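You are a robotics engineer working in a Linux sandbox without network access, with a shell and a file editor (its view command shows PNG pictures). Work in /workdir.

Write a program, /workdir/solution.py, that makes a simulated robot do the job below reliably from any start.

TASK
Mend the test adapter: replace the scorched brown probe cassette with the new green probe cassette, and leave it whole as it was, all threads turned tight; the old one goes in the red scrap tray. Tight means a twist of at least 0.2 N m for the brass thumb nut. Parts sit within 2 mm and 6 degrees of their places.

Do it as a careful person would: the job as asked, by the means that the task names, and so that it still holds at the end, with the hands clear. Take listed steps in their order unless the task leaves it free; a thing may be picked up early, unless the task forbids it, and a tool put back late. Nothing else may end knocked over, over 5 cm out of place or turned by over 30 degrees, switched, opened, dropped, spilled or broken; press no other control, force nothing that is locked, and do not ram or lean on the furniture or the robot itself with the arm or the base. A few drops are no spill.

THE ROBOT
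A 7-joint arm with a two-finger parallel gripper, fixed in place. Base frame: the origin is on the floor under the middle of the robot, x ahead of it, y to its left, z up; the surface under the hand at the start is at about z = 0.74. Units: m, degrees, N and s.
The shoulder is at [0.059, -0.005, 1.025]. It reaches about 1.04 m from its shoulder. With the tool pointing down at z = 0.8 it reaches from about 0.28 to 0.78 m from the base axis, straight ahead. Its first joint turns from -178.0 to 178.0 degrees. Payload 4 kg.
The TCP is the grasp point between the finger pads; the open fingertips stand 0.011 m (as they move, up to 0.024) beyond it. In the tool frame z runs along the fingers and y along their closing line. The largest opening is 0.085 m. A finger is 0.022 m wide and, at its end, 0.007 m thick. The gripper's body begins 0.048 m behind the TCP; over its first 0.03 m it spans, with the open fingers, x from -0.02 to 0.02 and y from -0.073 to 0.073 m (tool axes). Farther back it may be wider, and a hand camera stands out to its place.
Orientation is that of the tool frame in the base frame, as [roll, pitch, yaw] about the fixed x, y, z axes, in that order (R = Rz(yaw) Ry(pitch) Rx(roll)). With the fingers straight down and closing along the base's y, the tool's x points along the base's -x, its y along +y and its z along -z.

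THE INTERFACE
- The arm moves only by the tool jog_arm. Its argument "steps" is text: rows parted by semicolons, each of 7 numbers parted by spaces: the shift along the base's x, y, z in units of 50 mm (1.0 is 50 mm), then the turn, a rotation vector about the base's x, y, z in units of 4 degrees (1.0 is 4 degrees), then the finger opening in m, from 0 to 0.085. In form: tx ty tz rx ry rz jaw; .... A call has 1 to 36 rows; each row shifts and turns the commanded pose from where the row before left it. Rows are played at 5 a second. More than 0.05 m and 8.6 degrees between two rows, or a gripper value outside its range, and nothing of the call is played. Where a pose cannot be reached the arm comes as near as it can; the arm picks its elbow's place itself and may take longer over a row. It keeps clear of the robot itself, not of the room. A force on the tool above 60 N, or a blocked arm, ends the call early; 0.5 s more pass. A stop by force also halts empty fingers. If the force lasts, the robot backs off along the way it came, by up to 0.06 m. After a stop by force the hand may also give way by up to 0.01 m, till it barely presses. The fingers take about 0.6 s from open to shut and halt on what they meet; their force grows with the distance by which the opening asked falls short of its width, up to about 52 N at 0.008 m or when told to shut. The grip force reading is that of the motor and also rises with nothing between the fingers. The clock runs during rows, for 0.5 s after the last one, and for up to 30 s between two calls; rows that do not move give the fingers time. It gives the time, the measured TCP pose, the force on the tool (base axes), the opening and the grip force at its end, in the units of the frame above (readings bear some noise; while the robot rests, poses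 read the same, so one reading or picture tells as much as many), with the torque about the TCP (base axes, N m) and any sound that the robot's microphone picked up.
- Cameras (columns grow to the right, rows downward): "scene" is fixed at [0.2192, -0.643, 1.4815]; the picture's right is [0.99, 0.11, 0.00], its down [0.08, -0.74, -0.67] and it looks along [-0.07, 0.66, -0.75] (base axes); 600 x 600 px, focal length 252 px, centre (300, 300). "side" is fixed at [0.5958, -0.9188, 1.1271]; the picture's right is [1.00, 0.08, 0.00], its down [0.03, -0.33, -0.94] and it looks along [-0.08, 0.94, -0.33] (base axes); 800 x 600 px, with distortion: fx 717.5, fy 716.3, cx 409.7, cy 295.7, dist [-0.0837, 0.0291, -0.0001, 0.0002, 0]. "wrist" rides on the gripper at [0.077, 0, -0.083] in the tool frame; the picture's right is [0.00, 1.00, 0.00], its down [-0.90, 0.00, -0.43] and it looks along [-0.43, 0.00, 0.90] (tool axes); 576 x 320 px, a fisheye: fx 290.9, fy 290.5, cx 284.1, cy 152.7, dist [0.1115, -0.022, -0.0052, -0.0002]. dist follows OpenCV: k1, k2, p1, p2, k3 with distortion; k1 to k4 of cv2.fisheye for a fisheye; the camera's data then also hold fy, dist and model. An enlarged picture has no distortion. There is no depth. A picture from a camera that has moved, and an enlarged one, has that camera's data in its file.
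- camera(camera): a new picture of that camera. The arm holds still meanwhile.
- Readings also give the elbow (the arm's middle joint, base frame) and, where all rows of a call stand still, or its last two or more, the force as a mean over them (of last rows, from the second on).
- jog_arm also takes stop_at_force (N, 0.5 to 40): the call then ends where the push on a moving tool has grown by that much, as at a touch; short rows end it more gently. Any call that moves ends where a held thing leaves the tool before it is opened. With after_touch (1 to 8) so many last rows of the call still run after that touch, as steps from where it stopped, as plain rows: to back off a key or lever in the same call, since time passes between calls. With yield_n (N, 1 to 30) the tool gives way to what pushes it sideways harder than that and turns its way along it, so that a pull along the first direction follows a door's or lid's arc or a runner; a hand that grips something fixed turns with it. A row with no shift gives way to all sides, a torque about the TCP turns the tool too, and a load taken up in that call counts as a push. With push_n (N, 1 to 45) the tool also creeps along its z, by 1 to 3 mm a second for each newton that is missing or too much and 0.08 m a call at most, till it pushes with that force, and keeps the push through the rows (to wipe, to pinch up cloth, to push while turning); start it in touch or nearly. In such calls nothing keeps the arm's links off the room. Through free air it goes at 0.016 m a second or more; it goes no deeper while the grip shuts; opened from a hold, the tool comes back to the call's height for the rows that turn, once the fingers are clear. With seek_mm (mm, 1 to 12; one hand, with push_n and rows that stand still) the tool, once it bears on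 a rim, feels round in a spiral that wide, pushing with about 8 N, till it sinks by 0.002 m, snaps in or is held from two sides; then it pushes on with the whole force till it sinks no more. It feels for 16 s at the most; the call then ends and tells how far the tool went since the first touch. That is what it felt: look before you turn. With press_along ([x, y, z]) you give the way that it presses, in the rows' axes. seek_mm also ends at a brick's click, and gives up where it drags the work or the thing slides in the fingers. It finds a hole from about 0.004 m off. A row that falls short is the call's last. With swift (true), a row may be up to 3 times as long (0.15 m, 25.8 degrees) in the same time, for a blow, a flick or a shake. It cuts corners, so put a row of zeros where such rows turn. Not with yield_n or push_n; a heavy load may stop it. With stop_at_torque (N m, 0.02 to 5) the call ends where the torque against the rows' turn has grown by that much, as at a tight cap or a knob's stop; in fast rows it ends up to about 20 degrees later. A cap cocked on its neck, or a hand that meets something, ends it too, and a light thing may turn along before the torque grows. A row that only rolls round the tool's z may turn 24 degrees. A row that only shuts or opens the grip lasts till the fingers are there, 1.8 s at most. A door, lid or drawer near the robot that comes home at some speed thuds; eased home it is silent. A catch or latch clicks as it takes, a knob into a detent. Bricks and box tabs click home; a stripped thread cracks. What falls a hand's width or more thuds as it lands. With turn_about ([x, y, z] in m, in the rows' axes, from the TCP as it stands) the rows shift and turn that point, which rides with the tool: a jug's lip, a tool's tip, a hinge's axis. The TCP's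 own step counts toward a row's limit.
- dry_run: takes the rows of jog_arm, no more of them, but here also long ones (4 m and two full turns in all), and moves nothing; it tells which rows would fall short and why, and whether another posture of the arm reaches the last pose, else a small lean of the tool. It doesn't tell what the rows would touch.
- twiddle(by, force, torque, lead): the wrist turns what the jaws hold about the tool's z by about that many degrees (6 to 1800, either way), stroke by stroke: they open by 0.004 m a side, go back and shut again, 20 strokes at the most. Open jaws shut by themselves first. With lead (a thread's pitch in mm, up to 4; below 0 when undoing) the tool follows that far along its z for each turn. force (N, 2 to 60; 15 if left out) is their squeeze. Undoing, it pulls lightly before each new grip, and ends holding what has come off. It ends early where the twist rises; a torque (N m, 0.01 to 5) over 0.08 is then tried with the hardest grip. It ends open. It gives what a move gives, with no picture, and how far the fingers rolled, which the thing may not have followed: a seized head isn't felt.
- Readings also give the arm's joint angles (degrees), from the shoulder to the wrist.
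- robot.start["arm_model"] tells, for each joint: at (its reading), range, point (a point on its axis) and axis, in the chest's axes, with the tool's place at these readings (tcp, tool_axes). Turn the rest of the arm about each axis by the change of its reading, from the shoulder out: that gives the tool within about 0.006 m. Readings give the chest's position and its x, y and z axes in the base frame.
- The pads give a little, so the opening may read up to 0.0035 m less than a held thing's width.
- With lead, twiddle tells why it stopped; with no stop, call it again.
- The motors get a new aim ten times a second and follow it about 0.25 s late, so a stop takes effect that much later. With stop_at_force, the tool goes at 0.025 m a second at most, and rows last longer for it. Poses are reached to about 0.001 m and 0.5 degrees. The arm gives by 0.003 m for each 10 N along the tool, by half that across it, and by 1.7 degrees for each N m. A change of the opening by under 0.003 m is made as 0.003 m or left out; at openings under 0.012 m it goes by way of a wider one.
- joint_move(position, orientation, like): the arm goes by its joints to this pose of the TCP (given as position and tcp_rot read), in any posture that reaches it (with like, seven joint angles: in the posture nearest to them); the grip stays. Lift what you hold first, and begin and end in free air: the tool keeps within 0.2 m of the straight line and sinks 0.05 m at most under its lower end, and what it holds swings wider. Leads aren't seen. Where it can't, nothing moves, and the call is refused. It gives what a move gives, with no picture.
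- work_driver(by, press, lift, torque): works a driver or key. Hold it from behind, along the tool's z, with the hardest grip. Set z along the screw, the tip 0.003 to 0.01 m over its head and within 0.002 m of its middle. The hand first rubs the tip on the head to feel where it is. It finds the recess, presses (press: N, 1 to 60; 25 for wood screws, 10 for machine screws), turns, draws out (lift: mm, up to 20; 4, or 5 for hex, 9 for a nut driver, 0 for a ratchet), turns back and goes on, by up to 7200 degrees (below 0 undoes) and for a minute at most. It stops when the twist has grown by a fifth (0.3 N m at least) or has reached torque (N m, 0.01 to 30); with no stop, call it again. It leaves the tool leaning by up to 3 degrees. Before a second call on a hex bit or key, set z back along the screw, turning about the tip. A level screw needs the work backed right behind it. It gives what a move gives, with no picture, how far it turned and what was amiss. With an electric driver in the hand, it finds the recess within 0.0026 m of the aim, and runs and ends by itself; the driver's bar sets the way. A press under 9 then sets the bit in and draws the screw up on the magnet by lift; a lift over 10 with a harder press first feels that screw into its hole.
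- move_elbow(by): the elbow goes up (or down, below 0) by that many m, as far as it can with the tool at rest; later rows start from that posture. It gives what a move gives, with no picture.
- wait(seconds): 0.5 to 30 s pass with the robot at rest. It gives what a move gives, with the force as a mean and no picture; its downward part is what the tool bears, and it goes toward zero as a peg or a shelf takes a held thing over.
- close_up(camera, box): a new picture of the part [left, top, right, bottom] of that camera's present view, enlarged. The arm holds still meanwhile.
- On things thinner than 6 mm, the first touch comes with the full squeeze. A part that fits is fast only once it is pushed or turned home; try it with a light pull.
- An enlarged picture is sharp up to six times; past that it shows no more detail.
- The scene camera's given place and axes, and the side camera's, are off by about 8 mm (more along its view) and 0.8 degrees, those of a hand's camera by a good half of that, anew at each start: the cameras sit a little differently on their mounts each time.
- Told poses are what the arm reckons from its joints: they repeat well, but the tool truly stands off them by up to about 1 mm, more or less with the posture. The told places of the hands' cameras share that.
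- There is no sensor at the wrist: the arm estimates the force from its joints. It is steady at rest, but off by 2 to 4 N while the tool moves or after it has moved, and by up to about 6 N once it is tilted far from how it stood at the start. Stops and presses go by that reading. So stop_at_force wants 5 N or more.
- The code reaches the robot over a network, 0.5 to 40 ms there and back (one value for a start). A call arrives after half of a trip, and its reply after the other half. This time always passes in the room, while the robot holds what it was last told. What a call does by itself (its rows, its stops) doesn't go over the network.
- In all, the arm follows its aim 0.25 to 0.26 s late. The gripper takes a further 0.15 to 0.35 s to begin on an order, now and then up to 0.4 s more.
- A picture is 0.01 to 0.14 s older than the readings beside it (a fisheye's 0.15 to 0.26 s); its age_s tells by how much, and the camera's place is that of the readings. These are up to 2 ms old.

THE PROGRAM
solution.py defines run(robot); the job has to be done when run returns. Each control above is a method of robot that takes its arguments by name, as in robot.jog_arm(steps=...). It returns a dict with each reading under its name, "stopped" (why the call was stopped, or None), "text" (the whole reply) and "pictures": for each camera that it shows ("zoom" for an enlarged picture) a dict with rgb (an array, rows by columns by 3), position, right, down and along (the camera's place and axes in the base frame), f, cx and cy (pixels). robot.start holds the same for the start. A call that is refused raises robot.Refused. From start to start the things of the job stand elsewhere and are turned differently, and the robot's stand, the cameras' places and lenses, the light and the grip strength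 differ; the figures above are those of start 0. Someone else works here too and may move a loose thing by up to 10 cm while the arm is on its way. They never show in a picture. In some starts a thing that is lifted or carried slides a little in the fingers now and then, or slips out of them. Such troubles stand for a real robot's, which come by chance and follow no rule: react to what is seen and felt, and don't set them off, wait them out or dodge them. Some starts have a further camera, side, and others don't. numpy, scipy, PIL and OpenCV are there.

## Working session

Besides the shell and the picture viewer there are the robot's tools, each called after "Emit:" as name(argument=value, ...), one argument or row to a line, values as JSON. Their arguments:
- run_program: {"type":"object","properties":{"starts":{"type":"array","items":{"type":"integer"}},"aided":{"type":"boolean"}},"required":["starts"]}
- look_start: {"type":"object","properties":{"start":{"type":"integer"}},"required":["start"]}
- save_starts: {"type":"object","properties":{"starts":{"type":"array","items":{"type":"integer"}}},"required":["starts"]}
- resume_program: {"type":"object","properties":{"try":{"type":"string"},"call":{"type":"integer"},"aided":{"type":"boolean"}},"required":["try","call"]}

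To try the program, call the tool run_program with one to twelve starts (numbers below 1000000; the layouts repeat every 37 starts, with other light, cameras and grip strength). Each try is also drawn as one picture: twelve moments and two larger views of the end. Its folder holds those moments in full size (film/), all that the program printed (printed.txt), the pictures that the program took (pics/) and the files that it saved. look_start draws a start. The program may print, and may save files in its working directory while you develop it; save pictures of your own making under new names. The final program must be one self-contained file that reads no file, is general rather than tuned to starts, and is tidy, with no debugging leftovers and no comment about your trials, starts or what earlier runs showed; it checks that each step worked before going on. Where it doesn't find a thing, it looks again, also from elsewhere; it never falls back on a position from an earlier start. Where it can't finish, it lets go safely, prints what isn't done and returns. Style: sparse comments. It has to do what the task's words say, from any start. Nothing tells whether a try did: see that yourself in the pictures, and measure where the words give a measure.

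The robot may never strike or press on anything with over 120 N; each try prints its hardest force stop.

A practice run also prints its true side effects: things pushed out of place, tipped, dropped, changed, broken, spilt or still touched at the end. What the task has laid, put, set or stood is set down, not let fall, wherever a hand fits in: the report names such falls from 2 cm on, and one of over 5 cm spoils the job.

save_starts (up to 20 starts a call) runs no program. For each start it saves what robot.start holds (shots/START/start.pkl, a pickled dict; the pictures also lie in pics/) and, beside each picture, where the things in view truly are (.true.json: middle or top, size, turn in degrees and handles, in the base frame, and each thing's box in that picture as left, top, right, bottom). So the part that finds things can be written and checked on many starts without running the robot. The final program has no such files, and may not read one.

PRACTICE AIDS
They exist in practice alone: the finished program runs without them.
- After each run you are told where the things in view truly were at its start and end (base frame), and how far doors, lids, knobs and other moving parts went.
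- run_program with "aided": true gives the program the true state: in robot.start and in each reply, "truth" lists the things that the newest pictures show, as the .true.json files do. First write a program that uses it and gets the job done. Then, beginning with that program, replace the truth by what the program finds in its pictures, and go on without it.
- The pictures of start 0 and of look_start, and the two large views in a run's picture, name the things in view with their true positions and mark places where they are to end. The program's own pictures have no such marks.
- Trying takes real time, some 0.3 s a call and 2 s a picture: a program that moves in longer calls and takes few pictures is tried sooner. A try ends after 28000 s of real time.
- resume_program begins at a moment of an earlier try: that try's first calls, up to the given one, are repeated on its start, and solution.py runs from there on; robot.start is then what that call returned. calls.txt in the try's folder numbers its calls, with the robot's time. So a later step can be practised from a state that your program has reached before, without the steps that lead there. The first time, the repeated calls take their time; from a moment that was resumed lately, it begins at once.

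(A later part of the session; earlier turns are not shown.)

```bash
cd /workdir && cat src/6_job.py; cat tail.py; cat build.sh lg.sh ed.py
```

```text
# ---------------------------------------------------------------- the job

class Job:
    def __init__(self, robot):
        self.arm = Arm(robot)
        self.bench = Bench(self.arm)
        self.tight, self.dragged, self.checked = set(), np.zeros(3), False

    # Picking up

    def has_room(self, T, opening, *but):
        """Whether the hand is clear at T, and on its way there along the fingers."""
        hand = hand_shape(opening)
        near = [(shape, P) for shape, P in self.bench.others(*but) if aside(T, P) < 0.35]
        return hand.lowest(T) > TABLE + 0.0015 and all(
            hand.gap(T @ pose(-back * Z), shape, P) > 0.0008 for back in (0, 0.02, 0.05) for shape, P in near)

    def backed(self, T):
        """The pose drawn back along the fingers till all is clear."""
        return T @ pose(max(0, -self.arm.headroom(T)) / T[2, 2] * Z)

    def grasps(self, name):
        shape, P = SHAPES[name], self.bench.where(name)
        width, up = shape.size[1], P[:3, 2]
        if name not in NUTS:
            across = (P[:3, 1], -P[:3, 1])
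        elif abs(up[2]) > 0.98:
            across = map(heading, range(0, 360, 15))
        else:
            across = [k * unit(np.cross(Z, up)) for k in (-1, 1)]
        on_stud = name in NUTS and self.seated(name)
        pitches = (0,) if on_stud else range(-50, 51, 5)
        rolls = (0,) if name in NUTS else (0, 5, -5, 9, -9, 13, -13)
        tips = list(product((-0.011, 0.011), (-width / 2 - 0.007, width / 2 + 0.007), (fingertip(width),)))
        for y, pitch, roll in product(across, pitches, rolls):
            R = axes(y, -Z) @ turn(pitch * Y) @ turn(roll * X)
            T = pose(apply(P, shape.waist * Z), R) @ pose((shape.bite - fingertip(width)) * Z)
            askew = between(R[:, 2], -up)
            if askew < 60:
                T = shifted(T, up * max(0, 0.002 - apply(inv(P) @ T, tips)[:, 2].min()))
            T = shifted(T, Z * max(0, TABLE + 0.002 - apply(T, tips)[:, 2].min()))
            for higher, spare in product((0, 0.003), (0.022, 0.010)):
                yield askew / 8 + abs(roll) / 3 + 700 * higher - 100 * spare, shifted(T, higher * Z), width + spare

    def approach(self, name):
        """Brings the open fingers round a thing."""
        arm, bench = self.arm, self.bench
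        width = SHAPES[name].size[1]
        T, opening = bench.choose(self.grasps(name),
                                  lambda T, opening: self.has_room(T, opening) and self.has_room(T, width, name))
        grip = inv(bench.where(name)) @ T
        arm.travel(self.backed(T), opening)
        bench.confirm(name, bench.look())
        T = bench.where(name) @ grip
        arm.go(self.backed(T))
        if not arm.creep(T):
            bench.lose(name)
            raise Trouble(f'the fingers do not get round the {LABELS[name]}')
        arm.settle()

    def shut_on(self, name):
        arm, bench = self.arm, self.bench
        before = bench.where(name)
        if not bench.track(name, bench.look(), 0.3) or aside(before, bench.where(name)) > 0.003:
            bench.lose(name)
            raise Trouble(f'the {LABELS[name]} is not between the fingers')
        arm.grip(0)
        if abs(arm.opening - SHAPES[name].size[1]) > 0.004:
            bench.lose(name)
            raise Trouble(f'the fingers missed the {LABELS[name]}')

    def lift(self, name, P):
        """Lifts the gripped thing from P, gently. If it does not come, lets go of it and tells so."""
        arm, bench, shape = self.arm, self.bench, SHAPES[name]
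        start, aim, place = arm.T, arm.aim, bench.places[name]
        y = start[:3, 1] * (1 if name in NUTS else np.sign(start[:3, 1] @ P[:3, 1]))
        waist = apply(P, shape.waist * Z)
        bench.put(name, pose(waist - y * (y @ (waist - start[:3, 3])), axes(y, P[:3, 2])) @ pose(-shape.waist * Z), 'hand')
        if arm.creep(shifted(aim, 0.028 * Z), 0.003):
            arm.rise()
            bench.feel(bench.look())
            return True
        arm.creep(aim)
        arm.grip(shape.size[1] + 0.02)
        bench.put(name, bench.where(place[0]) @ place[1], place[0])
        return False

    def take(self, name):
        if name in NUTS and self.seated(name):
            return self.unscrew(name)
        self.approach(name)
        self.shut_on(name)
        if not self.lift(name, self.bench.where(name)):
            self.bench.lose(name)
            raise Trouble(f'the {LABELS[name]} is stuck')

    # Setting down

    def tool_for(self, name, P):
        return P @ inv(self.bench.places[name][1])

    def sight(self, goal, wide=False):
        """Measures the held thing and its goal in one picture."""
        view = self.bench.look(wide)
        self.bench.feel(view)
        self.bench.confirm(goal, view)

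    def lower(self, T):
        """Lowers the held thing till it bears; tells how far over T that was."""
        self.arm.creep(shifted(T, -0.006 * Z), 0.002, 7)
        return self.arm.T[2, 3] - T[2, 3]

    def release(self, name, P, bearer):
        """Lets go of a thing that is to lie at P, backs off, and sees that it does."""
        arm, bench = self.arm, self.bench
        arm.grip(SHAPES[name].size[1] + 0.012)
        bench.put(name, P, bearer)
        arm.creep(self.backed(arm.aim), 0.005, 12)
        arm.grip(OPEN)
        bench.confirm(name, bench.look())

    def free_spot(self, name):
        bench, arm = self.bench, self.arm
        bare = bench.bare.copy()
        for shape, P in bench.others(name):
            bare &= shape.distance(flat(at(P[:3, 3], TABLE), yaw_of(P)), bench.cells.reshape(-1, 3)).reshape(bare.shape) > 0.008
        room = ndimage.distance_transform_edt(bare) * 0.01 - SHAPES[name].size[0] / 2
        cost = (np.linalg.norm(bench.cells - at(arm.T[:3, 3], TABLE), axis=2) + 5 * np.maximum(0, 0.075 - room)
                + 3 * np.maximum(0, np.abs(bench.radii - 0.52) - 0.08) + 10 * (room < 0.025))
        if cost.min() > 10:
            raise Trouble('there is no free place on the table')
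        return bench.cells.reshape(-1, 3)[cost.argmin()]

    def park(self, name):
        """Sets the held thing on a free place of the table, as near upright as the grip allows."""
        arm, bench, shape = self.arm, self.bench, SHAPES[name]

        def options(spot):
            sideways = [arm.bearing(spot)[1] + k * 90 for k in (-1, 1)]
            for tilt in (0, 90, 180) if name in NUTS else (0, 180):
                for yaw in sideways if tilt == 90 else range(0, 360, 15):
                    for spin in (0, 180) if tilt == 90 else (0,):
                        P = shape.resting(turn(yaw * Z) @ turn(tilt * Y) @ turn(spin * Z), spot, TABLE)
                        yield tilt / 10, self.tool_for(name, P), P

        for _ in range(6):
            spot = self.free_spot(name)
            T, P = bench.choose(options(spot), lambda T, P: T[2, 2] < -0.5 and self.has_room(T, shape.size[1] + 0.012, name))
            arm.travel(self.backed(T))
            slid = bench.feel(bench.look(wide=True)) > 0.003
            around = np.linalg.norm(bench.cells - spot, axis=2) < shape.size[0] / 2 + 0.025
            if not slid and bench.bare[around].all():
                arm.travel(shifted(T, 0.012 * Z))
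                if self.lower(T) < 0.008:
                    return self.release(name, P, 'table')
                bench.bare[around] = False
        raise Trouble('there is no free place on the table')

    def seat(self, name):
        arm, bench = self.arm, self.bench
        seat = shifted(SEATS[name], THREAD * Z * (name in NUTS))
        entry = (DECK + 0.008 if name == 'new' else STUD_TIP) + 0.004 - seat[2, 3]
        turns = [(0, a) for a in range(0, 360, 15)] if name in NUTS else [(0, 0), (3 * (name == 'frame'), 180)]

        def tool(seat):
            return self.tool_for(name, bench.where('adapter') @ seat)

        seats = [(cost, seat @ flat((0, 0, 0), angle)) for cost, angle in turns]
        _, seat = bench.choose([(cost, tool(seat), seat) for cost, seat in seats],
                               lambda T, _: T[2, 2] < -0.97 and self.has_room(T, SHAPES[name].size[1] + 0.012, name))
        arm.travel(arm.aloft(tool(seat)))
        self.sight('adapter')
        for _ in range(4):
            arm.creep(shifted(tool(seat), entry * Z))
            self.sight('adapter')
            arm.creep(shifted(tool(seat), entry * Z))
            arm.settle()
            if self.lower(tool(seat)) < 0.002:
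                return self.release(name, bench.where('adapter') @ seat @ inv(pose(R=seat[:3, :3])), 'adapter')
        raise Trouble(f'the {LABELS[name]} does not go into its seat')

    def scrap(self):
        arm, bench, shape = self.arm, self.bench, SHAPES['old']

        def options():
            tray = bench.where('tray')
            tangent = heading(arm.bearing(tray[:3, 3])[1] + 90)
            for along, yaw, lean in product((0, 0.015, -0.015), (0, 180), range(0, 21, 2)):
                R = turn(yaw_of(tray) * Z + yaw * Z)
                P = shape.resting(turn(-lean * tangent) @ R, apply(tray, along * X), TABLE + 0.004)
                yield 20 * abs(along) + lean / 5, self.tool_for('old', P), pose(at(P[:3, 3], TABLE + 0.004), R)

        def plan():
            return bench.choose(options(), lambda T, _: self.has_room(T, shape.size[1] + 0.012, 'old'))

        bench.locate('tray')
        self.take('old')
        arm.travel(arm.aloft(plan()[0]))
        self.sight('tray', wide=True)
        T, P = plan()
        arm.travel(shifted(T, 0.03 * Z))
        if self.lower(T) > 0.006:
            bench.lose('tray')
            raise Trouble('the brown cassette does not go into the tray')
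        self.release('old', P, 'tray')

    # The nuts

    def unscrew(self, name):
        arm, bench = self.arm, self.bench
        self.tight.discard(name)
        for rounds in range(8):
            self.approach(name)
            left = THREAD - bench.rise_of(name)
            if left < 0.0005 + 0.0004 * max(0, rounds - 2):
                self.shut_on(name)
                if self.lift(name, bench.where(name)):
                    return
            grip = inv(arm.T) @ bench.where(name)
            if 'still held' in arm.twiddle(-360 * (max(left, 0) / PITCH + 0.75), 1.0):
                arm.grip(0)
                if self.lift(name, arm.T @ grip):
                    return
            self.leave(name)
        raise Trouble('the thumb nut does not come off')

    def leave(self, name):
        """Backs off a nut that has been turned, taking its new height from the hand's."""
        arm, bench = self.arm, self.bench
        shape = SHAPES[name]
        height = arm.T[2, 3] - (shape.waist - shape.bite + fingertip(shape.size[1])) - TABLE - NUT_SEAT
        bench.put(name, bench.where('adapter') @ shifted(SEATS[name], np.clip(height, 0, THREAD) * Z), 'adapter')
        arm.grip(shape.size[1] + 0.022)
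        arm.rise()

    def tighten(self, name):
        """Turns the nut till it has taken the torque twice running and is seen to be down on the frame."""
        firm = 0
        for _ in range(8):
            self.approach(name)
            if firm and self.bench.rise_of(name) > 0.002:
                break
            firm = firm + 1 if 'rose to the torque' in self.arm.twiddle(1800, TIGHT) else 0
            self.leave(name)
            if firm == 2:
                return self.tight.add(name)
        self.unscrew(name)
        raise Trouble('the thumb nut does not run down')

    # Sliding the adapter, where a nut stands too far out for the hand to be upright over it

    def within_reach(self, adapter):
        studs = [self.arm.bearing(apply(adapter, k * STUD_X * X)) for k in (-1, 1)]
        return all(self.arm.reaches(self.arm.posed(radius + 0.012, azimuth, CLEAR + 0.025)) for radius, azimuth in studs)

    def way_is_free(self, way):
        bench = self.bench
        others = bench.others('adapter', *bench.on('adapter'))
        return all(SHAPES['adapter'].gap(shifted(bench.where('adapter'), k * way), shape, P) > 0.008
                   for k in (0.5, 1) for shape, P in others)

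    def drag(self, way):
        arm, bench = self.arm, self.bench
        self.approach('frame')
        self.shut_on('frame')
        adapter, start = bench.where('adapter'), arm.T
        try:
            arm.go(shifted(arm.aim, way + 0.005 * unit(way)), 0.003)
            arm.go(arm.T, 0.003)
        finally:
            moved = at(arm.T[:3, 3] - start[:3, 3], 0)
            bench.put('adapter', shifted(adapter, moved))
            self.dragged += moved
        arm.grip(OPEN)
        arm.creep(self.backed(arm.aim), 0.005, 12)
        bench.locate('adapter')

    def draw_near(self):
        adapter = self.bench.where('adapter')
        azimuth = self.arm.bearing(adapter[:3, 3])[1]
        for length, angle in product(np.arange(0.015, 0.16, 0.005), (0, 20, -20, 40, -40, 60, -60)):
            way = -length * heading(azimuth + angle)
            if self.within_reach(shifted(adapter, way - 0.005 * unit(way))) and self.way_is_free(way):
                return self.drag(way)
        raise Trouble('the test adapter cannot be brought within reach')

    def push_back(self):
        if not self.way_is_free(-self.dragged):
            raise Trouble('something stands where the test adapter stood')
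        self.drag(-self.dragged)

    # The order of the work

    def seated(self, name):
        return name in self.bench.on('adapter')

    def laid_aside(self, name):
        P = self.bench.where(name)
        return name in self.bench.on('table') and P[2, 3] < TABLE + (0.02 if name in NUTS else 0.003)

    def take_off(self, name):
        self.take(name)
        self.park(name)

    def put_on(self, name):
        self.take(name)
        self.seat(name)

    def check(self):
        bench = self.bench
        for name in ('old', *NUTS):
            bench.confirm(name, bench.view_of(bench.where(name)[:3, 3], (-40, 0, 40), 0.07))
        self.tight = {name for name in self.tight if bench.rise_of(name) < 0.002}
        self.checked = len(self.tight) == 2

    def to_do(self):
        """The steps that are still open, in their order."""
        bench = self.bench
        if not bench.surveyed:
            yield 'find the things and mend the adapter', bench.survey
            return
        for name in sorted(bench.lost):
            yield f'find the {LABELS[name]}', partial(bench.search, name)
        if self.seated('frame') and len(self.tight) < 2 and not self.within_reach(bench.where('adapter')):
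            yield 'bring the adapter within reach', self.draw_near
        for which, name in zip(('first', 'second'), NUTS):
            if not (self.seated('new') and self.seated('frame') or self.laid_aside(name)):
                yield f'take off the {which} nut', partial(self.take_off, name)
        if not (self.seated('new') or self.laid_aside('frame')):
            yield 'take off the frame', partial(self.take_off, 'frame')
        if 'old' not in bench.on('tray'):
            yield 'put the brown cassette in the tray', self.scrap
        for name in ('new', 'frame'):
            if not self.seated(name):
                yield f'put the {LABELS[name]} in place', partial(self.put_on, name)
        for which, name in zip(('first', 'second'), NUTS):
            if not self.seated(name):
                yield f'put on the {which} nut', partial(self.put_on, name)
            if name not in self.tight:
                yield f'tighten the {which} nut', partial(self.tighten, name)
        if np.linalg.norm(self.dragged) > 0.015:
            yield 'slide the adapter back', self.push_back
        if not self.checked:
            yield 'check the work', self.check

    def free_hand(self):
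        """Sets down whatever is still held, and lifts the hand clear."""
        arm, bench = self.arm, self.bench
        arm.read(arm.robot.wait(seconds=0.5))
        for name in bench.on('hand'):
            if arm.opening > 0.005:
                return self.park(name)
            bench.lose(name)
        arm.grip(min(OPEN, arm.opening + 0.012))
        arm.rise()

    def let_go(self):
        """The last resort: lowers what is held onto whatever lies beneath."""
        arm = self.arm
        for name in self.bench.on('hand'):
            arm.creep(at_height(arm.aim, TABLE), 0.003)
            arm.grip(min(OPEN, arm.opening + 0.012))
            self.bench.lose(name)
        arm.rise()

    def attempt(self, action):
        try:
            action()
            return True
        except (Trouble, self.arm.robot.Refused) as trouble:
            print(f'Trouble: {trouble}.')
            return False

    def work(self):
        tries = Counter()
        for text, action in iter(lambda: next(self.to_do(), None), None):
            tries[text] += 1
            if tries[text] > 10:
                break
            if not self.attempt(action):
                any(self.attempt(way_out) for way_out in (self.free_hand, self.free_hand, self.let_go))
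        self.attempt(partial(self.arm.travel, self.arm.posed(0.42, self.bench.azimuth, TABLE + 0.28), OPEN))
        left = [text for text, _ in self.to_do()]
        print('Not done: ' + '; '.join(left) + '.' if left else 'Done.')


def run(robot):
    Job(robot).work()


# ======== development logging ========
import time as _time, pickle as _pickle, traceback as _tb
_LOG = open('log.txt', 'w')
_depth = [0]
_TRUTH = {}
_SHOTS = []
_NAMES = {'grey test adapter': 'adapter', 'green probe cassette': 'new', 'blue clamping frame': 'frame',
          'scorched brown probe cassette': 'old', 'red scrap tray': 'tray', 'brass thumb nut': 'nut'}
def _log(*a): print('  ' * _depth[0] + ' '.join(str(x) for x in a), file=_LOG, flush=True)
def _f(x):
    if isinstance(x, np.ndarray) and x.shape == (4, 4):
        return '<%.4f %.4f %.4f y%.1f t%.1f>' % (*x[:3, 3], yaw_of(x), tilt_of(x) if x[2, 2] > 0 else tilt_of(x) - 180 - 0 * 1)
    if isinstance(x, np.ndarray): return str(np.round(x, 4).tolist()) if x.size < 8 else 'arr'
    if isinstance(x, (list, tuple)): return '[' + ' '.join(_f(y) for y in x[:6]) + ']'
    if isinstance(x, float): return '%.4g' % x
    if isinstance(x, View): return 'v%s' % getattr(x, 'n', '')
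    if isinstance(x, (str, int, bool, type(None), np.bool_)): return str(x)
    return '.'
def _wrap(cls, name, enter=True):
    f = getattr(cls, name)
    def g(self, *a, **k):
        t = _time.time()
        if enter: _log('>', name, *map(_f, a))
        _depth[0] += 1
        try:
            r = f(self, *a, **k)
        except Exception as e:
            _depth[0] -= 1; _log('!', name, repr(e)); raise
        _depth[0] -= 1
        if r is not None or not enter: _log('<', name, *(() if enter else map(_f, a)), '=', _f(r), '(%.1fs)' % (_time.time() - t))
        return r
    setattr(cls, name, g)
for _n in 'approach shut_on lift take lower release park seat scrap unscrew tighten drag take_off put_on check free_hand let_go'.split(): _wrap(Job, _n)
for _n in 'search recognise survey calibrate'.split(): _wrap(Bench, _n)
for _n in 'choose sightings feel'.split(): _wrap(Bench, _n, False)
_wrap(Job, 'free_spot', False)
_bf = best_fit
def best_fit(views, shape, guesses, others, slack, *a, **k):
    t = _time.time(); r = _bf(views, shape, guesses, others, slack, *a, **k)
    d = '' if r[1] is None else np.round((r[1][:3, 3] - guesses[0][:3, 3]) * 1e3, 1).tolist()
    _log('fit', _f(views), shape.colour, 'n', len(guesses), 'score %.2f' % r[0], _f(r[1]), 'd', d, '(%.1fs)' % (_time.time() - t))
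    _SHOTS.append(('fit', [v.n for v in views], shape, guesses, others, slack, a, k, r))
    return r
_fm = find_mount
def find_mount(views, shape, *a):
    r = _fm(views, shape, *a); _log('mount', _f(r), [round(agreement(v, shape, r[1], []), 2) for v in views]); return r
_look = Bench.look
_VIEWS = []
def _look2(self, wide=False):
    v = _look(self, wide); v.n = len(_VIEWS)
    _VIEWS.append(dict(pic={**v.picture, 'rgb': cv2.imencode('.png', v.picture['rgb'])[1]}, mount=self.mount, w=self.arm.opening, T=self.arm.T, things={n: self.where(n) for n in self.known()}, truth=dict(_TRUTH)))
    return v
Bench.look = _look2
class _Proxy:
    def __init__(s, robot): s.r = robot; s.start = robot.start; s.Refused = robot.Refused
    def __getattr__(s, name):
        def call(**k):
            r = getattr(s.r, name)(**k)
            known = {'stopped', 'text', 'time', 'position', 'tcp_rot', 'force', 'torque', 'gripper_width', 'finger_force', 'joint angles', 'elbow', 'chest position', 'chest axes', 'truth', 'pictures', "joints allow a turn about the tool's z of", 'mean force'}
            extra = {q: v for q, v in r.items() if q not in known and not q.startswith('stopped in')}
            kk = {q: (v.count(';') + 1 if q == 'steps' else v) for q, v in k.items() if q not in ('camera', 'box')}
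            if 'position' in r: _log('.', name, *[_f(v) for v in kk.values()], 't', r['time'], r['position'], r['tcp_rot'], 'F', r['force'], 'w', r['gripper_width'], 'J7', r['joint angles'][6], (r['stopped'] or '').replace('the force on the tool changed by as much as was asked', 'TOUCH').split('; the commanded')[0], extra or '')
            else: _log('.', name, 'v%d' % len(_VIEWS))
            T = {}
            for t in r.get('truth', []):
                if t['name'] in _NAMES and 'centre' in t: T.setdefault(_NAMES[t['name']], []).append((t['centre'], t['yaw'], t.get('tilt')))
            for n, v in T.items():
                if _TRUTH.get(n) != v: _log('    TRUTH', n, v)
            _TRUTH.update(T)
            return r
        return call
_run = run
def run(robot):
    t = _time.time()
    try: _run(_Proxy(robot))
    except Exception:
        _log(_tb.format_exc()); print(_tb.format_exc()[-700:])
    print('real %.0f s, %d views' % (_time.time() - t, len(_VIEWS)))
    _pickle.dump((_VIEWS, [(s[0], s[1], s[2].__dict__, s[3], [(o.__dict__, P) for o, P in s[4]], *s[5:]) for s in _SHOTS]), open('shots.pkl', 'wb'))
#!/bin/bash
cd /workdir
if [ "$1" = final ]; then cat src/*.py > solution.py; else cat src/*.py tail.py > solution.py; fi
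python3 -m pyflakes solution.py 2>/dev/null; python3 -c "import ast;ast.parse(open('solution.py').read())" && wc -l solution.py
#!/bin/bash
# brief log: no plain moves
d=$1; [ -d "$d" ] || d=$(ls -d /workdir/runs/*_start$1 | tail -1)
grep -v "^ *\. jog_arm.*J7 [-0-9.]*  $" $d/log.txt | grep -v "\. close_up\|\. camera\|< choose" | sed -e 's/np.float64//g' -e 's/^ *//' -e 's/stopped in row/r/' | cut -c1-${2:-170}
def sub(f,a,b):
    f='/workdir/src/'+[n for n in __import__('os').listdir('/workdir/src') if n.startswith(str(f))][0]
    s=open(f).read(); assert s.count(a)==1,(f,a,s.count(a)); open(f,'w').write(s.replace(a,b))
def span(f,a,z,b):
    """replace from the start of a up to (not including) z"""
    f='/workdir/src/'+[n for n in __import__('os').listdir('/workdir/src') if n.startswith(str(f))][0]
    s=open(f).read(); assert s.count(a)==1,(f,a,s.count(a)); i=s.index(a); j=s.index(z,i) if z else len(s); open(f,'w').write(s[:i]+b+s[j:])
```

```bash
cd /workdir && ./lg.sh runs/015_start9 150 | wc -l; ./lg.sh runs/015_start9 150 | grep -n "held thing left" ; ./lg.sh runs/015_start9 170 | grep -v "^fit.*grey\|TRUTH \(adapter\|tray\|new\|old\)" | awk '/held thing left/{f=1} f' | head -70; cat ld.py
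```

```text
388
236:. jog_arm 11 t 807.7 [0.4651, 0.5144, 0.8592] [-179.9, -0.7, -29.7] F [-1.0, 1.4, 2.1] w 0.0 J7 -71.6 r 9: the held thing left the tool 
238:! seat Trouble('r 9: the held thing left the tool; the commanded pose is now the measured one')
239:! put_on Trouble('r 9: the held thing left the tool; the commanded pose is now the measured one')
. jog_arm 11 t 807.7 [0.4651, 0.5144, 0.8592] [-179.9, -0.7, -29.7] F [-1.0, 1.4, 2.1] w 0.0 J7 -71.6 r 9: the held thing left the tool 
TRUTH frame [([0.44, 0.476, 0.764], -30.0, 49)]
! seat Trouble('r 9: the held thing left the tool; the commanded pose is now the measured one')
! put_on Trouble('r 9: the held thing left the tool; the commanded pose is now the measured one')
> free_hand
. wait 0.5 t 808.7 [0.4651, 0.5145, 0.8592] [-179.9, -0.7, -29.7] F [-1.9, 0.1, 2.1] w 0.0 J7 -71.6  
> search frame
< sightings frame [v47 v48] [0.4651, 0.5155, 0.76] 0.25 = [<0.4381 0.4735 0.7400 y156.0 t0.0>] (1.3s)
> recognise frame <0.4381 0.4735 0.7400 y156.0 t0.0>
< sightings frame [v49 v50] [0.4381, 0.4735, 0.745] 0.132 arr = [<0.4411 0.4765 0.7400 y150.0 t0.0>] (0.6s)
< sightings frame [v49 v50] [0.4381, 0.4735, 0.745] 0.132 [0.74] = [<0.4411 0.4765 0.7400 y150.0 t0.0>] (0.1s)
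fit [v49 v50] blue n 18 score 0.44 <0.4454 0.4845 0.7568 y151.5 t10.3> d [4.4, 8.0, 16.8] (2.1s)
< recognise = False (5.3s)
< sightings frame [v51 v52 v53] [0.4795, 0.3558, 0.74] 0.5 = [<0.4405 0.4788 0.7500 y150.0 t0.0> <0.7375 0.5508 0.8100 y150.0 t0.0> <0.7855 -0.1212 0.8100 y0.0 t0.0> <0.9
> recognise frame <0.4405 0.4788 0.7500 y150.0 t0.0>
< sightings frame [v54 v55] [0.4405, 0.4788, 0.755] 0.132 arr = [<0.4405 0.4758 0.7400 y150.0 t0.0>] (0.6s)
< sightings frame [v54 v55] [0.4405, 0.4788, 0.755] 0.132 [0.74] = [<0.4405 0.4758 0.7400 y150.0 t0.0>] (0.2s)
fit [v54 v55] blue n 18 score 0.46 <0.4430 0.4836 0.7508 y149.8 t15.6> d [2.4, 7.8, 10.8] (1.8s)
< recognise = False (5.6s)
> recognise frame <0.7375 0.5508 0.8100 y150.0 t0.0>
< sightings frame [v56 v57] [0.7375, 0.5508, 0.815] 0.132 arr = [] (0.5s)
< sightings frame [v56 v57] [0.7375, 0.5508, 0.815] 0.132 [0.74] = [] (0.1s)
fit [v56 v57] blue n 0 score -1.00 None d  (0.0s)
< recognise = False (3.3s)
> recognise frame <0.7855 -0.1212 0.8100 y0.0 t0.0>
< sightings frame [v58 v59] [0.7855, -0.1212, 0.815] 0.132 arr = [] (0.6s)
< sightings frame [v58 v59] [0.7855, -0.1212, 0.815] 0.132 [0.74] = [] (0.2s)
fit [v58 v59] blue n 0 score -1.00 None d  (0.0s)
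< recognise = False (4.8s)
< sightings frame [v60 v61 v62 v63] [0.4795, 0.3558, 0.74] 0.7 = [<0.4405 0.4788 0.7500 y150.0 t0.0> <0.8185 -0.1512 0.7700 y48.0 t0.0> <0.3385 -0.1302 0.7500 y6.0 t0.0> 
> recognise frame <0.4405 0.4788 0.7500 y150.0 t0.0>
< sightings frame [v64 v65] [0.4405, 0.4788, 0.755] 0.132 arr = [<0.4375 0.4758 0.7400 y150.0 t0.0>] (0.6s)
< sightings frame [v64 v65] [0.4405, 0.4788, 0.755] 0.132 [0.74] = [<0.4375 0.4758 0.7400 y150.0 t0.0>] (0.1s)
fit [v64 v65] blue n 18 score 0.47 <0.4445 0.4850 0.7559 y150.1 t9.9> d [7.0, 9.2, 15.9] (2.3s)
< recognise = False (6.9s)
> recognise frame <0.8185 -0.1512 0.7700 y48.0 t0.0>
< sightings frame [v66 v67] [0.8185, -0.1512, 0.775] 0.132 arr = [] (0.5s)
< sightings frame [v66 v67] [0.8185, -0.1512, 0.775] 0.132 [0.74] = [] (0.1s)
fit [v66 v67] blue n 0 score -1.00 None d  (0.0s)
< recognise = False (5.4s)
> recognise frame <0.3385 -0.1302 0.7500 y6.0 t0.0>
< sightings frame [v68 v69] [0.3385, -0.1302, 0.755] 0.132 arr = [] (0.4s)
< sightings frame [v68 v69] [0.3385, -0.1302, 0.755] 0.132 [0.74] = [] (0.1s)
fit [v68 v69] blue n 0 score -1.00 None d  (0.0s)
< recognise = False (4.2s)
! search Trouble('the clamping frame is not to be seen')
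> free_hand
. wait 0.5 t 967.4 [0.3387, -0.1301, 0.8968] [180.0, -0.2, 30.9] F [-0.9, 1.0, 1.1] w 0.0853 J7 56.4  
> search frame
< sightings frame [v70 v71] [0.4651, 0.5155, 0.76] 0.25 = [<0.4441 0.4825 0.7500 y150.0 t0.0>] (1.1s)
> recognise frame <0.4441 0.4825 0.7500 y150.0 t0.0>
< sightings frame [v72 v73] [0.4441, 0.4825, 0.755] 0.132 arr = [<0.4381 0.4765 0.7400 y150.0 t0.0>] (0.6s)
< sightings frame [v72 v73] [0.4441, 0.4825, 0.755] 0.132 [0.74] = [<0.4381 0.4765 0.7400 y150.0 t0.0>] (0.2s)
fit [v72 v73] blue n 18 score 0.43 <0.4437 0.4831 0.7511 y150.6 t17.1> d [5.6, 6.6, 11.1] (2.4s)
< recognise = False (6.1s)
< sightings frame [v74 v75 v76] [0.4795, 0.3558, 0.74] 0.5 = [<0.4405 0.4788 0.7500 y150.0 t0.0> <0.7375 0.5508 0.8100 y150.0 t0.0> <0.7855 -0.1212 0.8100 y0.0 t0.0> <0.9
> recognise frame <0.4405 0.4788 0.7500 y150.0 t0.0>
< sightings frame [v77 v78] [0.4405, 0.4788, 0.755] 0.132 arr = [<0.4405 0.4758 0.7400 y150.0 t0.0>] (0.5s)
< sightings frame [v77 v78] [0.4405, 0.4788, 0.755] 0.132 [0.74] = [<0.4405 0.4758 0.7400 y150.0 t0.0>] (0.1s)
fit [v77 v78] blue n 18 score 0.45 <0.4440 0.4846 0.7532 y150.1 t8.3> d [3.4, 8.9, 13.2] (1.8s)
< recognise = False (5.7s)
> recognise frame <0.7375 0.5508 0.8100 y150.0 t0.0>
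< sightings frame [v79 v80] [0.7375, 0.5508, 0.815] 0.132 arr = [] (0.6s)
< sightings frame [v79 v80] [0.7375, 0.5508, 0.815] 0.132 [0.74] = [] (0.2s)
fit [v79 v80] blue n 0 score -1.00 None d  (0.0s)
< recognise = False (3.7s)
> recognise frame <0.7855 -0.1212 0.8100 y0.0 t0.0>
< sightings frame [v81 v82] [0.7855, -0.1212, 0.815] 0.132 arr = [] (0.4s)
< sightings frame [v81 v82] [0.7855, -0.1212, 0.815] 0.132 [0.74] = [] (0.1s)
fit [v81 v82] blue n 0 score -1.00 None d  (0.0s)
from dev import *
def mkshape(d):
    s=Shape(); s.__dict__.update(d); return s
class Run:
    def __init__(s,run):
        s.V,s.F=pickle.load(open(f'/workdir/runs/{run}/shots.pkl','rb'))
    def view(s,i,mount=None):
        d=s.V[i]; pic=dict(d['pic']); pic['rgb']=cv2.imdecode(pic['rgb'],1)
        return View(pic,d['mount'] if mount is None else mount,(hand_shape(d['w'],0.0015,False),d['T']))
    def fits(s,i):
        return [dict(views=f[1],shape=mkshape(f[2]),guesses=f[3],others=[(mkshape(o),P) for o,P in f[4]],slack=f[5],a=f[6],k=f[7],r=f[8]) for f in s.F if i in f[1]]
    def pic(s,i,scale=1,overlay=True):
        v=s.view(i); fs=[f for f in s.fits(i) if f['r'][1] is not None]
        im=v.picture['rgb'][:,:,::-1].copy()
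        if scale!=1: im=cv2.resize(im,None,fx=scale,fy=scale,interpolation=cv2.INTER_CUBIC)
        for f in fs if overlay else ():
            e=Edges(v,f['shape'],f['r'][1],f['others'],2)
            if not e.count: continue
            o,w=e.match(2)
            for p,oo,ww in zip(e.uv,o,w):
                cv2.circle(im,tuple(np.round(((p+0.5)*scale-0.5)*16).astype(int)),16,(0,255,0) if abs(oo)<1.3 and ww>0.2 else (0,0,255),-1,cv2.LINE_AA,4)
        cv2.putText(im,f"v{i} "+' '.join('%.2f'%f['r'][0] for f in fs),(4,22),0,0.7,(255,0,255),2)
        return im
if __name__=='__main__':
    import sys
    R=Run(sys.argv[1]); ids=[int(x) for x in sys.argv[4:]]
    mont([R.pic(abs(i),overlay=i>=0) for i in ids],int(sys.argv[2]),'tmp/a.png',float(sys.argv[3]),label=False)
```

```bash
cd /workdir && ls runs/015_start9 runs/015_start9/film; cat runs/015_start9/printed.txt | head -30; python3 -c "
import pickle
s=pickle.load(open('shots/0/start.pkl','rb'))
import pprint
pprint.pprint(s['arm_model'])
print(s.keys())
"; nproc
```

```text
runs/015_start9:
calls.txt
film
film.png
log.txt
pics
printed.txt
shots.pkl
solution.py

runs/015_start9/film:
00_0s.png
01_27s.png
02_48s.png
03_76s.png
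04_100s.png
05_197s.png
06_445s.png
07_625s.png
08_774s.png
09_961s.png
10_1122s.png
11_1314s.png
Trouble: stopped in row 9: the held thing left the tool; the commanded pose is now the measured one.
Trouble: the clamping frame is not to be seen.
Trouble: the clamping frame is not to be seen.
Trouble: the clamping frame is not to be seen.
Trouble: the arm does not get there.
Trouble: the arm does not get there.
Trouble: the arm does not get there.
Trouble: the arm does not get there.
Trouble: the arm does not get there.
Trouble: the arm does not get there.
Trouble: the arm does not get there.
Trouble: the arm does not get there.
Not done: find the clamping frame; put the clamping frame in place; put on the first nut; tighten the first nut; put on the second nut; tighten the second nut; slide the adapter back; check the work.
real 517 s, 111 views
{'at': [-6.18, 22.8, -41.22, 89.12, 15.41, 73.89, 142.83],
 'axis': [[0.0, 0.0, 1.0],
          [0.1077, 0.9942, 0.0],
          [-0.3852, 0.0417, -0.9219],
          [-0.523, 0.8132, 0.2553],
          [-0.7662, -0.5797, 0.2772],
          [-0.6034, 0.7975, 0.0],
          [-0.0002, -0.0002, 1.0]],
 'point': [[0.06, 0.0, -0.1284],
           [0.0594, -0.0053, 0.0],
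           [0.1398, -0.0205, 0.1939],
           [0.2175, -0.0241, 0.3895],
           [0.3738, 0.102, 0.3334],
           [0.4549, 0.1635, 0.304],
           [0.4548, 0.1637, 0.1365]],
 'range': [[-175.0, 175.0],
           [-126.0, 126.0],
           [-175.0, 175.0],
           [2.0, 145.0],
           [-175.0, 175.0],
           [-117.0, 117.0],
           [-175.0, 175.0]],
 'slides': [False, False, False, False, False, False, False],
 'tcp': [0.4549, 0.1637, -0.0055],
 'tool_axes': [[-1.0, 0.001, -0.0002],
               [0.001, 1.0, 0.0002],
               [0.0002, 0.0002, -1.0]]}
dict_keys(['stopped', 'text', 'time', 'position', 'tcp_rot', 'force', 'torque', 'gripper_width', 'finger_force', 'joint angles', 'elbow', 'chest position', 'chest axes', 'pictures', 'arm_model'])
2
```

```bash
cd /workdir && python3 ld.py 015_start9 3 0.6 -47 -48 -49 -50 && ./lg.sh runs/015_start9 190 | awk 'NR>215 && NR<238' ; grep -n "does not get there" -B12 runs/015_start9/log.txt | head -40 | cut -c1-260
```

```text
. jog_arm 6 7 t 764.5 [0.4835, 0.5392, 0.8083] [180.0, 0.1, -29.8] F [-1.4, 0.0, 3.3] w 0.0479 J7 -72.8 r 5: TOUCH 
< lower = 8.835e-05 (1.2s)
> release new <0.4823 0.5385 0.7740 y150.1 t0.0> adapter
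fit [v43] grey n 3 score 0.98 <0.4823 0.5385 0.7400 y150.2 t0.0> d [-0.1, -0.0, 0.0] (0.1s)
fit [v43] green n 1 score 0.98 <0.4823 0.5386 0.7739 y150.2 t0.0> d [0.1, 0.0, -0.1] (0.1s)
> put_on frame
> take frame
> approach frame
fit [v44] blue n 3 score 0.97 <0.0995 0.5808 0.7400 y-89.9 t0.0> d [0.1, -0.0, 0.0] (0.1s)
> shut_on frame
fit [v45] blue n 3 score 0.93 <0.0996 0.5810 0.7400 y-89.9 t0.0> d [0.1, 0.2, -0.0] (0.0s)
> lift frame <0.0996 0.5810 0.7400 y-89.9 t0.0>
TRUTH frame [([0.1, 0.581, 0.773], 90.0, 0)]
TRUTH frame [([0.1, 0.581, 0.841], 90.0, 0)]
fit [v46] blue n 105 score 0.98 <0.0988 0.5802 0.8362 y-89.8 t0.2> d [-0.9, -0.6, -0.1] (0.0s)
< feel v46 = 0.001062 (0.0s)
< lift = True (2.3s)
> seat frame
TRUTH frame [([0.089, 0.419, 0.841], 90.0, 0)]
TRUTH frame [([0.32, 0.33, 0.838], -30.0, 0)]
. jog_arm 11 t 807.7 [0.4651, 0.5144, 0.8592] [-179.9, -0.7, -29.7] F [-1.0, 1.4, 2.1] w 0.0 J7 -71.6 r 9: the held thing left the tool 
TRUTH frame [([0.44, 0.476, 0.764], -30.0, 49)]
834-    < sightings frame [v109 v110] [0.7855, 0.6498, 0.745] 0.132 [0.74] = [] (0.1s)
835-    fit [v109 v110] blue n 0 score -1.00 None d  (0.0s)
836-  < recognise = False (3.6s)
837-! search Trouble('the clamping frame is not to be seen')
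838-> free_hand
839-  . wait 0.5 t 1250.8 [0.7203, 0.5914, 0.8723] [167.3, -33.0, 64.0] F [0.6, 4.0, 1.1] w 0.0853 J7 7.1  
840-  . jog_arm 3 t 1251.9 [0.7203, 0.5914, 0.8723] [167.3, -33.0, 64.0] F [0.7, 4.0, 1.1] w 0.0853 J7 7.1  
841-> search frame
842-  < choose . = [<0.4651 0.5155 0.9600 y1.8 t0.0>] (0.0s)
843-  . jog_arm 15 t 1255.4 [0.4656, 0.5163, 0.9626] [180.0, -0.2, -35.6] F [-0.3, 2.5, 0.6] w 0.0853 J7 -95.2  
844-  . jog_arm 6 t 1257.1 [0.4658, 0.5162, 0.9624] [180.0, -0.2, -35.6] F [-0.4, 2.5, 0.6] w 0.0853 J7 -95.2  
845-  . jog_arm 7 t 1259.0 [0.4655, 0.5171, 0.9648] [-179.8, -0.2, -73.0] F [-1.6, 1.2, 0.5] w 0.0853 J7 -131.3  
846:! search Trouble('the arm does not get there')
847-> free_hand
848-  . wait 0.5 t 1260.1 [0.4655, 0.517, 0.9647] [-179.9, -0.2, -73.0] F [-1.6, 1.2, 0.4] w 0.0853 J7 -131.3  
849-  . jog_arm 3 t 1261.2 [0.4655, 0.5171, 0.9647] [-179.9, -0.2, -73.0] F [-1.6, 1.1, 0.4] w 0.0853 J7 -131.3  
850-> search frame
851-  < choose . = [<0.4651 0.5155 0.9600 y1.8 t0.0>] (0.0s)
852-  . jog_arm 7 t 1263.1 [0.4655, 0.5166, 0.9625] [-179.9, -0.2, -35.3] F [-2.3, 1.6, 0.6] w 0.0853 J7 -95.1  
853-  . jog_arm 6 t 1264.8 [0.4655, 0.5166, 0.9626] [-179.9, -0.2, -35.4] F [-2.3, 1.6, 0.7] w 0.0853 J7 -95.1  
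854-  . jog_arm 7 t 1266.7 [0.4658, 0.5174, 0.9651] [-179.7, -0.1, -72.8] F [-1.7, 0.8, 1.4] w 0.0853 J7 -131.2  
855:! search Trouble('the arm does not get there')
856-> free_hand
857-  . wait 0.5 t 1267.7 [0.4657, 0.5174, 0.965] [-179.7, -0.1, -72.8] F [-1.6, 0.7, 1.4] w 0.0853 J7 -131.2  
858-  . jog_arm 3 t 1268.8 [0.4657, 0.5174, 0.965] [-179.7, -0.1, -72.8] F [-1.6, 0.8, 1.4] w 0.0853 J7 -131.2  
859-> search frame
860-  < choose . = [<0.4651 0.5155 0.9600 y1.8 t0.0>] (0.0s)
861-  . jog_arm 7 t 1270.8 [0.4658, 0.5161, 0.9621] [-179.8, -0.1, -35.6] F [-0.2, 1.9, 1.8] w 0.0853 J7 -95.4  
862-  . jog_arm 6 t 1272.5 [0.4658, 0.5161, 0.9622] [-179.8, -0.1, -35.6] F [-0.1, 1.9, 1.9] w 0.0853 J7 -95.4  
863-  . jog_arm 7 t 1274.4 [0.4663, 0.5167, 0.9642] [-179.8, 0.0, -72.9] F [-1.0, 0.7, -0.7] w 0.0853 J7 -131.4  
864:! search Trouble('the arm does not get there')
865-> free_hand
866-  . wait 0.5 t 1275.4 [0.4662, 0.5167, 0.9641] [-179.8, 0.0, -72.9] F [-1.0, 0.7, -0.7] w 0.0853 J7 -131.4  
867-  . jog_arm 3 t 1276.5 [0.4662, 0.5167, 0.9642] [-179.8, 0.0, -72.9] F [-1.0, 0.6, -0.7] w 0.0853 J7 -131.4  
868-> search frame
869-  < choose . = [<0.4651 0.5155 0.9600 y1.8 t0.0>] (0.0s)
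870-  . jog_arm 7 t 1278.5 [0.4653, 0.5164, 0.9625] [-179.9, 0.0, -35.7] F [-0.6, 1.4, 2.8] w 0.0853 J7 -95.6  
871-  . jog_arm 6 t 1280.2 [0.4653, 0.5164, 0.9626] [-179.9, 0.0, -35.7] F [-0.6, 1.4, 2.9] w 0.0853 J7 -95.6  
872-  . jog_arm 7 t 1282.1 [0.4656, 0.5169, 0.9641] [-179.8, 0.0, -72.9] F [-0.9, 0.1, 0.3] w 0.0853 J7 -131.5  
873:! search Trouble('the arm does not get there')
```

View /workdir/tmp/a.png

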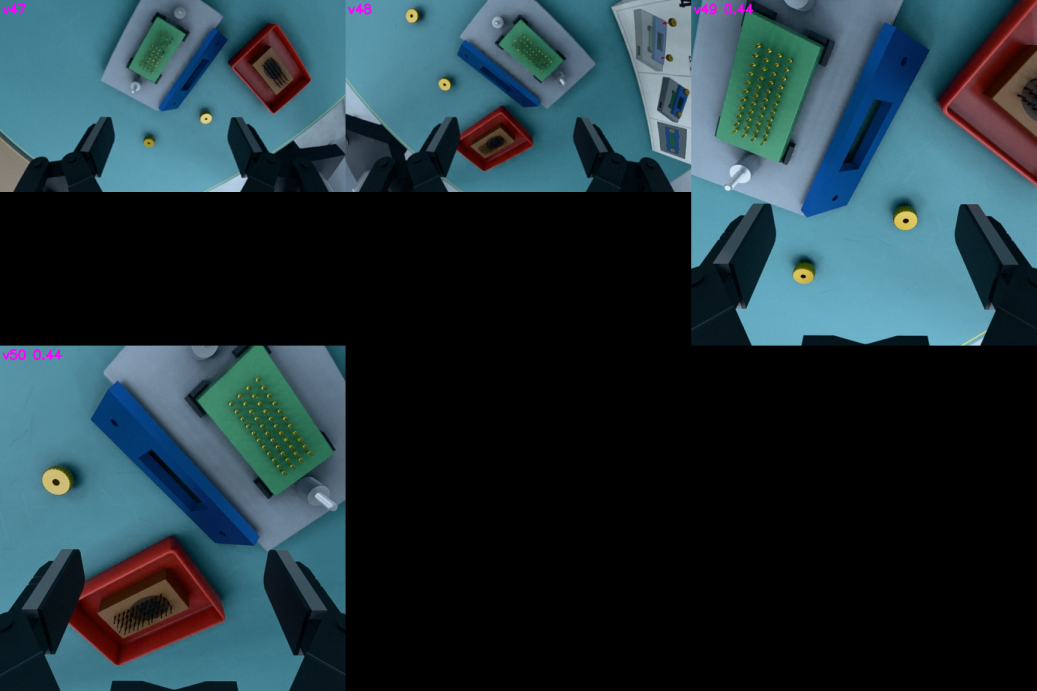

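```bash
cd /workdir && grep -n "out of reach" runs/015_start9/log.txt | cut -c1-420 | head; grep -n "out of reach" -A6 runs/015_start9/log.txt | tail -22 | cut -c1-200; grep -h "out of reach" runs/015_start23/log.txt runs/015_start36/log.txt | cut -c1-420 | head -8
```

```text
732:    . jog_arm 17 t 1122.5 [-0.0064, 0.2507, 0.9083] [-180.0, -0.2, 123.3] F [-1.0, 2.0, 1.8] w 0.0853 J7 -3.3  {'out of reach, approached as far as the arm can': "row 11 (row 11: the arm would meet the robot's body; short by 0.0 m and 7.0 degrees)"}
732:    . jog_arm 17 t 1122.5 [-0.0064, 0.2507, 0.9083] [-180.0, -0.2, 123.3] F [-1.0, 2.0, 1.8] w 0.0853 J7 -3.3  {'out of reach, approached as far as the arm can': "row 11 (row 11: the arm would mee
733-    . close_up v92
734-    < sightings frame [v91 v92] [-0.0065, 0.2508, 0.765] 0.132 arr = [<0.0445 0.2208 0.7800 y0.0 t0.0>] (0.5s)
735-    < sightings frame [v91 v92] [-0.0065, 0.2508, 0.765] 0.132 [0.74] = [<0.0445 0.2088 0.7400 y0.0 t0.0>] (0.1s)
736-    fit [v91 v92] blue n 18 score 0.26 <0.0419 0.1979 0.7150 y-0.9 t16.8> d [-2.7, -22.9, -65.0] (2.9s)
737-  < recognise = False (8.0s)
738-! search Trouble('the clamping frame is not to be seen')
    . jog_arm 11 t 742.5 [0.1995, 0.4028, 0.863] [-179.4, -38.2, 61.7] F [-0.3, 0.6, -2.1] w 0.048 J7 -73.1  {'out of reach, approached as far as the arm can': 'row 8 (row 8: joint 4 at its end (1 is at the shoulder); short by 0.015 m and 6.0 degrees)'}
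  . jog_arm 10 t 772.9 [0.2569, 0.425, 0.9505] [174.0, -1.3, 12.2] F [-0.5, -0.4, 1.4] w 0.0852 J7 -175.4  {'out of reach, approached as far as the arm can': 'row 8 (row 8: joint 6, 7 at its end (1 is at the shoulder); short by 0.009 m and 5.0 degrees)'}
  . jog_arm 4 t 775.3 [0.2605, 0.4234, 0.9493] [174.1, -1.3, 11.8] F [-0.9, 0.9, -0.1] w 0.0852 J7 -175.3  {'out of reach, approached as far as the arm can': 'row 1 (row 1: joint 6, 7 at its end (1 is at the shoulder); short by 0.012 m and 4.0 degrees)'}
    . jog_arm 16 t 818.1 [0.511, 0.3645, 0.8627] [-179.7, 0.1, -0.1] F [-1.5, 1.3, -1.9] w 0.048 J7 -175.3  {'out of reach, approached as far as the arm can': 'row 12 (row 12: joint 7 at its end (1 is at the shoulder); short by 0.007 m and 1.0 degrees)'}
  . jog_arm 9 t 854.8 [-0.0298, 0.6544, 0.9278] [-177.2, -6.3, 70.6] F [0.5, 1.2, 0.0] w 0.0852 J7 -175.3  {'out of reach, approached as far as the arm can': 'row 6 (row 6: joint 7 at its end (1 is at the shoulder); short by 0.016 m and 8.0 degrees)'}
    . jog_arm 6 t 759.6 [0.3978, 0.2154, 0.8606] [-179.3, -46.0, 2.9] F [0.6, -0.3, -0.2] w 0.0491 J7 17.2  {'out of reach, approached as far as the arm can': 'row 4 (row 4: joint 4 at its end (1 is at the shoulder); short by 0.02 m and 3.0 degrees)'}
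```

```bash
cd /workdir && for d in runs/01[0-9]_start*; do echo "== $d"; grep -A3 "J7.*held thing left" $d/log.txt | grep "J7.*held\|TRUTH" | sed 's/^ *//' | cut -c1-150; done 2>/dev/null | head -70; tail -3 runs/015_start9/calls.txt | cut -c1-300
```

```text
== runs/010_start0
== runs/011_start0
== runs/012_start0
== runs/013_start0
. jog_arm 12 8 t 268.3 [0.4873, -0.0191, 0.8646] [179.7, 0.4, -150.4] F [-3.0, 1.4, -0.3] w 0.0 J7 167.8 stopped in row 8: the held thing left the too
TRUTH nut [([0.487, -0.02, 0.818], -167.0, 0), ([0.533, -0.144, 0.812], -70.0, 0)]
. jog_arm 12 8 t 594.1 [0.5104, -0.0814, 0.8317] [179.9, -0.1, -69.8] F [-1.6, -0.9, -1.1] w 0.0097 J7 -48.7 stopped in row 6: the held thing left the
== runs/014_start1
. jog_arm 6 12 t 617.1 [0.6266, -0.0172, 0.86] [179.8, 0.0, 44.0] F [1.3, -0.5, 1.6] w 0.0304 J7 39.4 stopped in row 5: the held thing left the tool 
TRUTH frame [([0.626, -0.018, 0.799], -135.0, 0)]
== runs/014_start23
. jog_arm 12 8 t 575.9 [0.563, 0.3317, 0.8438] [-180.0, 0.0, -10.3] F [0.1, 0.7, -0.1] w 0.0432 J7 -38.3 stopped in row 12: the held thing left the to
TRUTH frame [([0.562, 0.331, 0.799], -10.0, 0)]
== runs/014_start32
. jog_arm 10 t 592.0 [0.4285, 0.3619, 0.8588] [-179.9, -0.1, -4.2] F [1.3, -1.7, -0.4] w 0.0 J7 -36.8 stopped in row 5: the held thing left the tool 
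TRUTH frame [([0.466, 0.339, 0.745], 0.0, 180)]
TRUTH nut [([0.329, 0.46, 0.748], -162.0, 0), ([0.493, 0.263, 0.753], -26.0, 90)]
== runs/015_start14
. jog_arm 12 8 t 673.1 [0.435, 0.3231, 0.7885] [-179.6, -0.1, 33.8] F [-0.6, -1.1, 2.6] w 0.0369 J7 -7.0 stopped in row 8: the held thing left the too
== runs/015_start2
== runs/015_start23
== runs/015_start24
== runs/015_start25
== runs/015_start32
. jog_arm 12 8 t 671.8 [0.3956, 0.5962, 0.7908] [179.7, 0.1, 79.8] F [3.0, -0.8, -0.6] w 0.0347 J7 20.8 stopped in row 9: the held thing left the tool
TRUTH new [([0.397, 0.597, 0.755], -101.0, 0)]
== runs/015_start36
== runs/015_start9
. jog_arm 11 t 807.7 [0.4651, 0.5144, 0.8592] [-179.9, -0.7, -29.7] F [-1.0, 1.4, 2.1] w 0.0 J7 -71.6 stopped in row 9: the held thing left the tool 
TRUTH frame [([0.44, 0.476, 0.764], -30.0, 49)]
464 1310.1 s jog_arm
465 1311.8 s jog_arm
466 1313.8 s jog_arm
```

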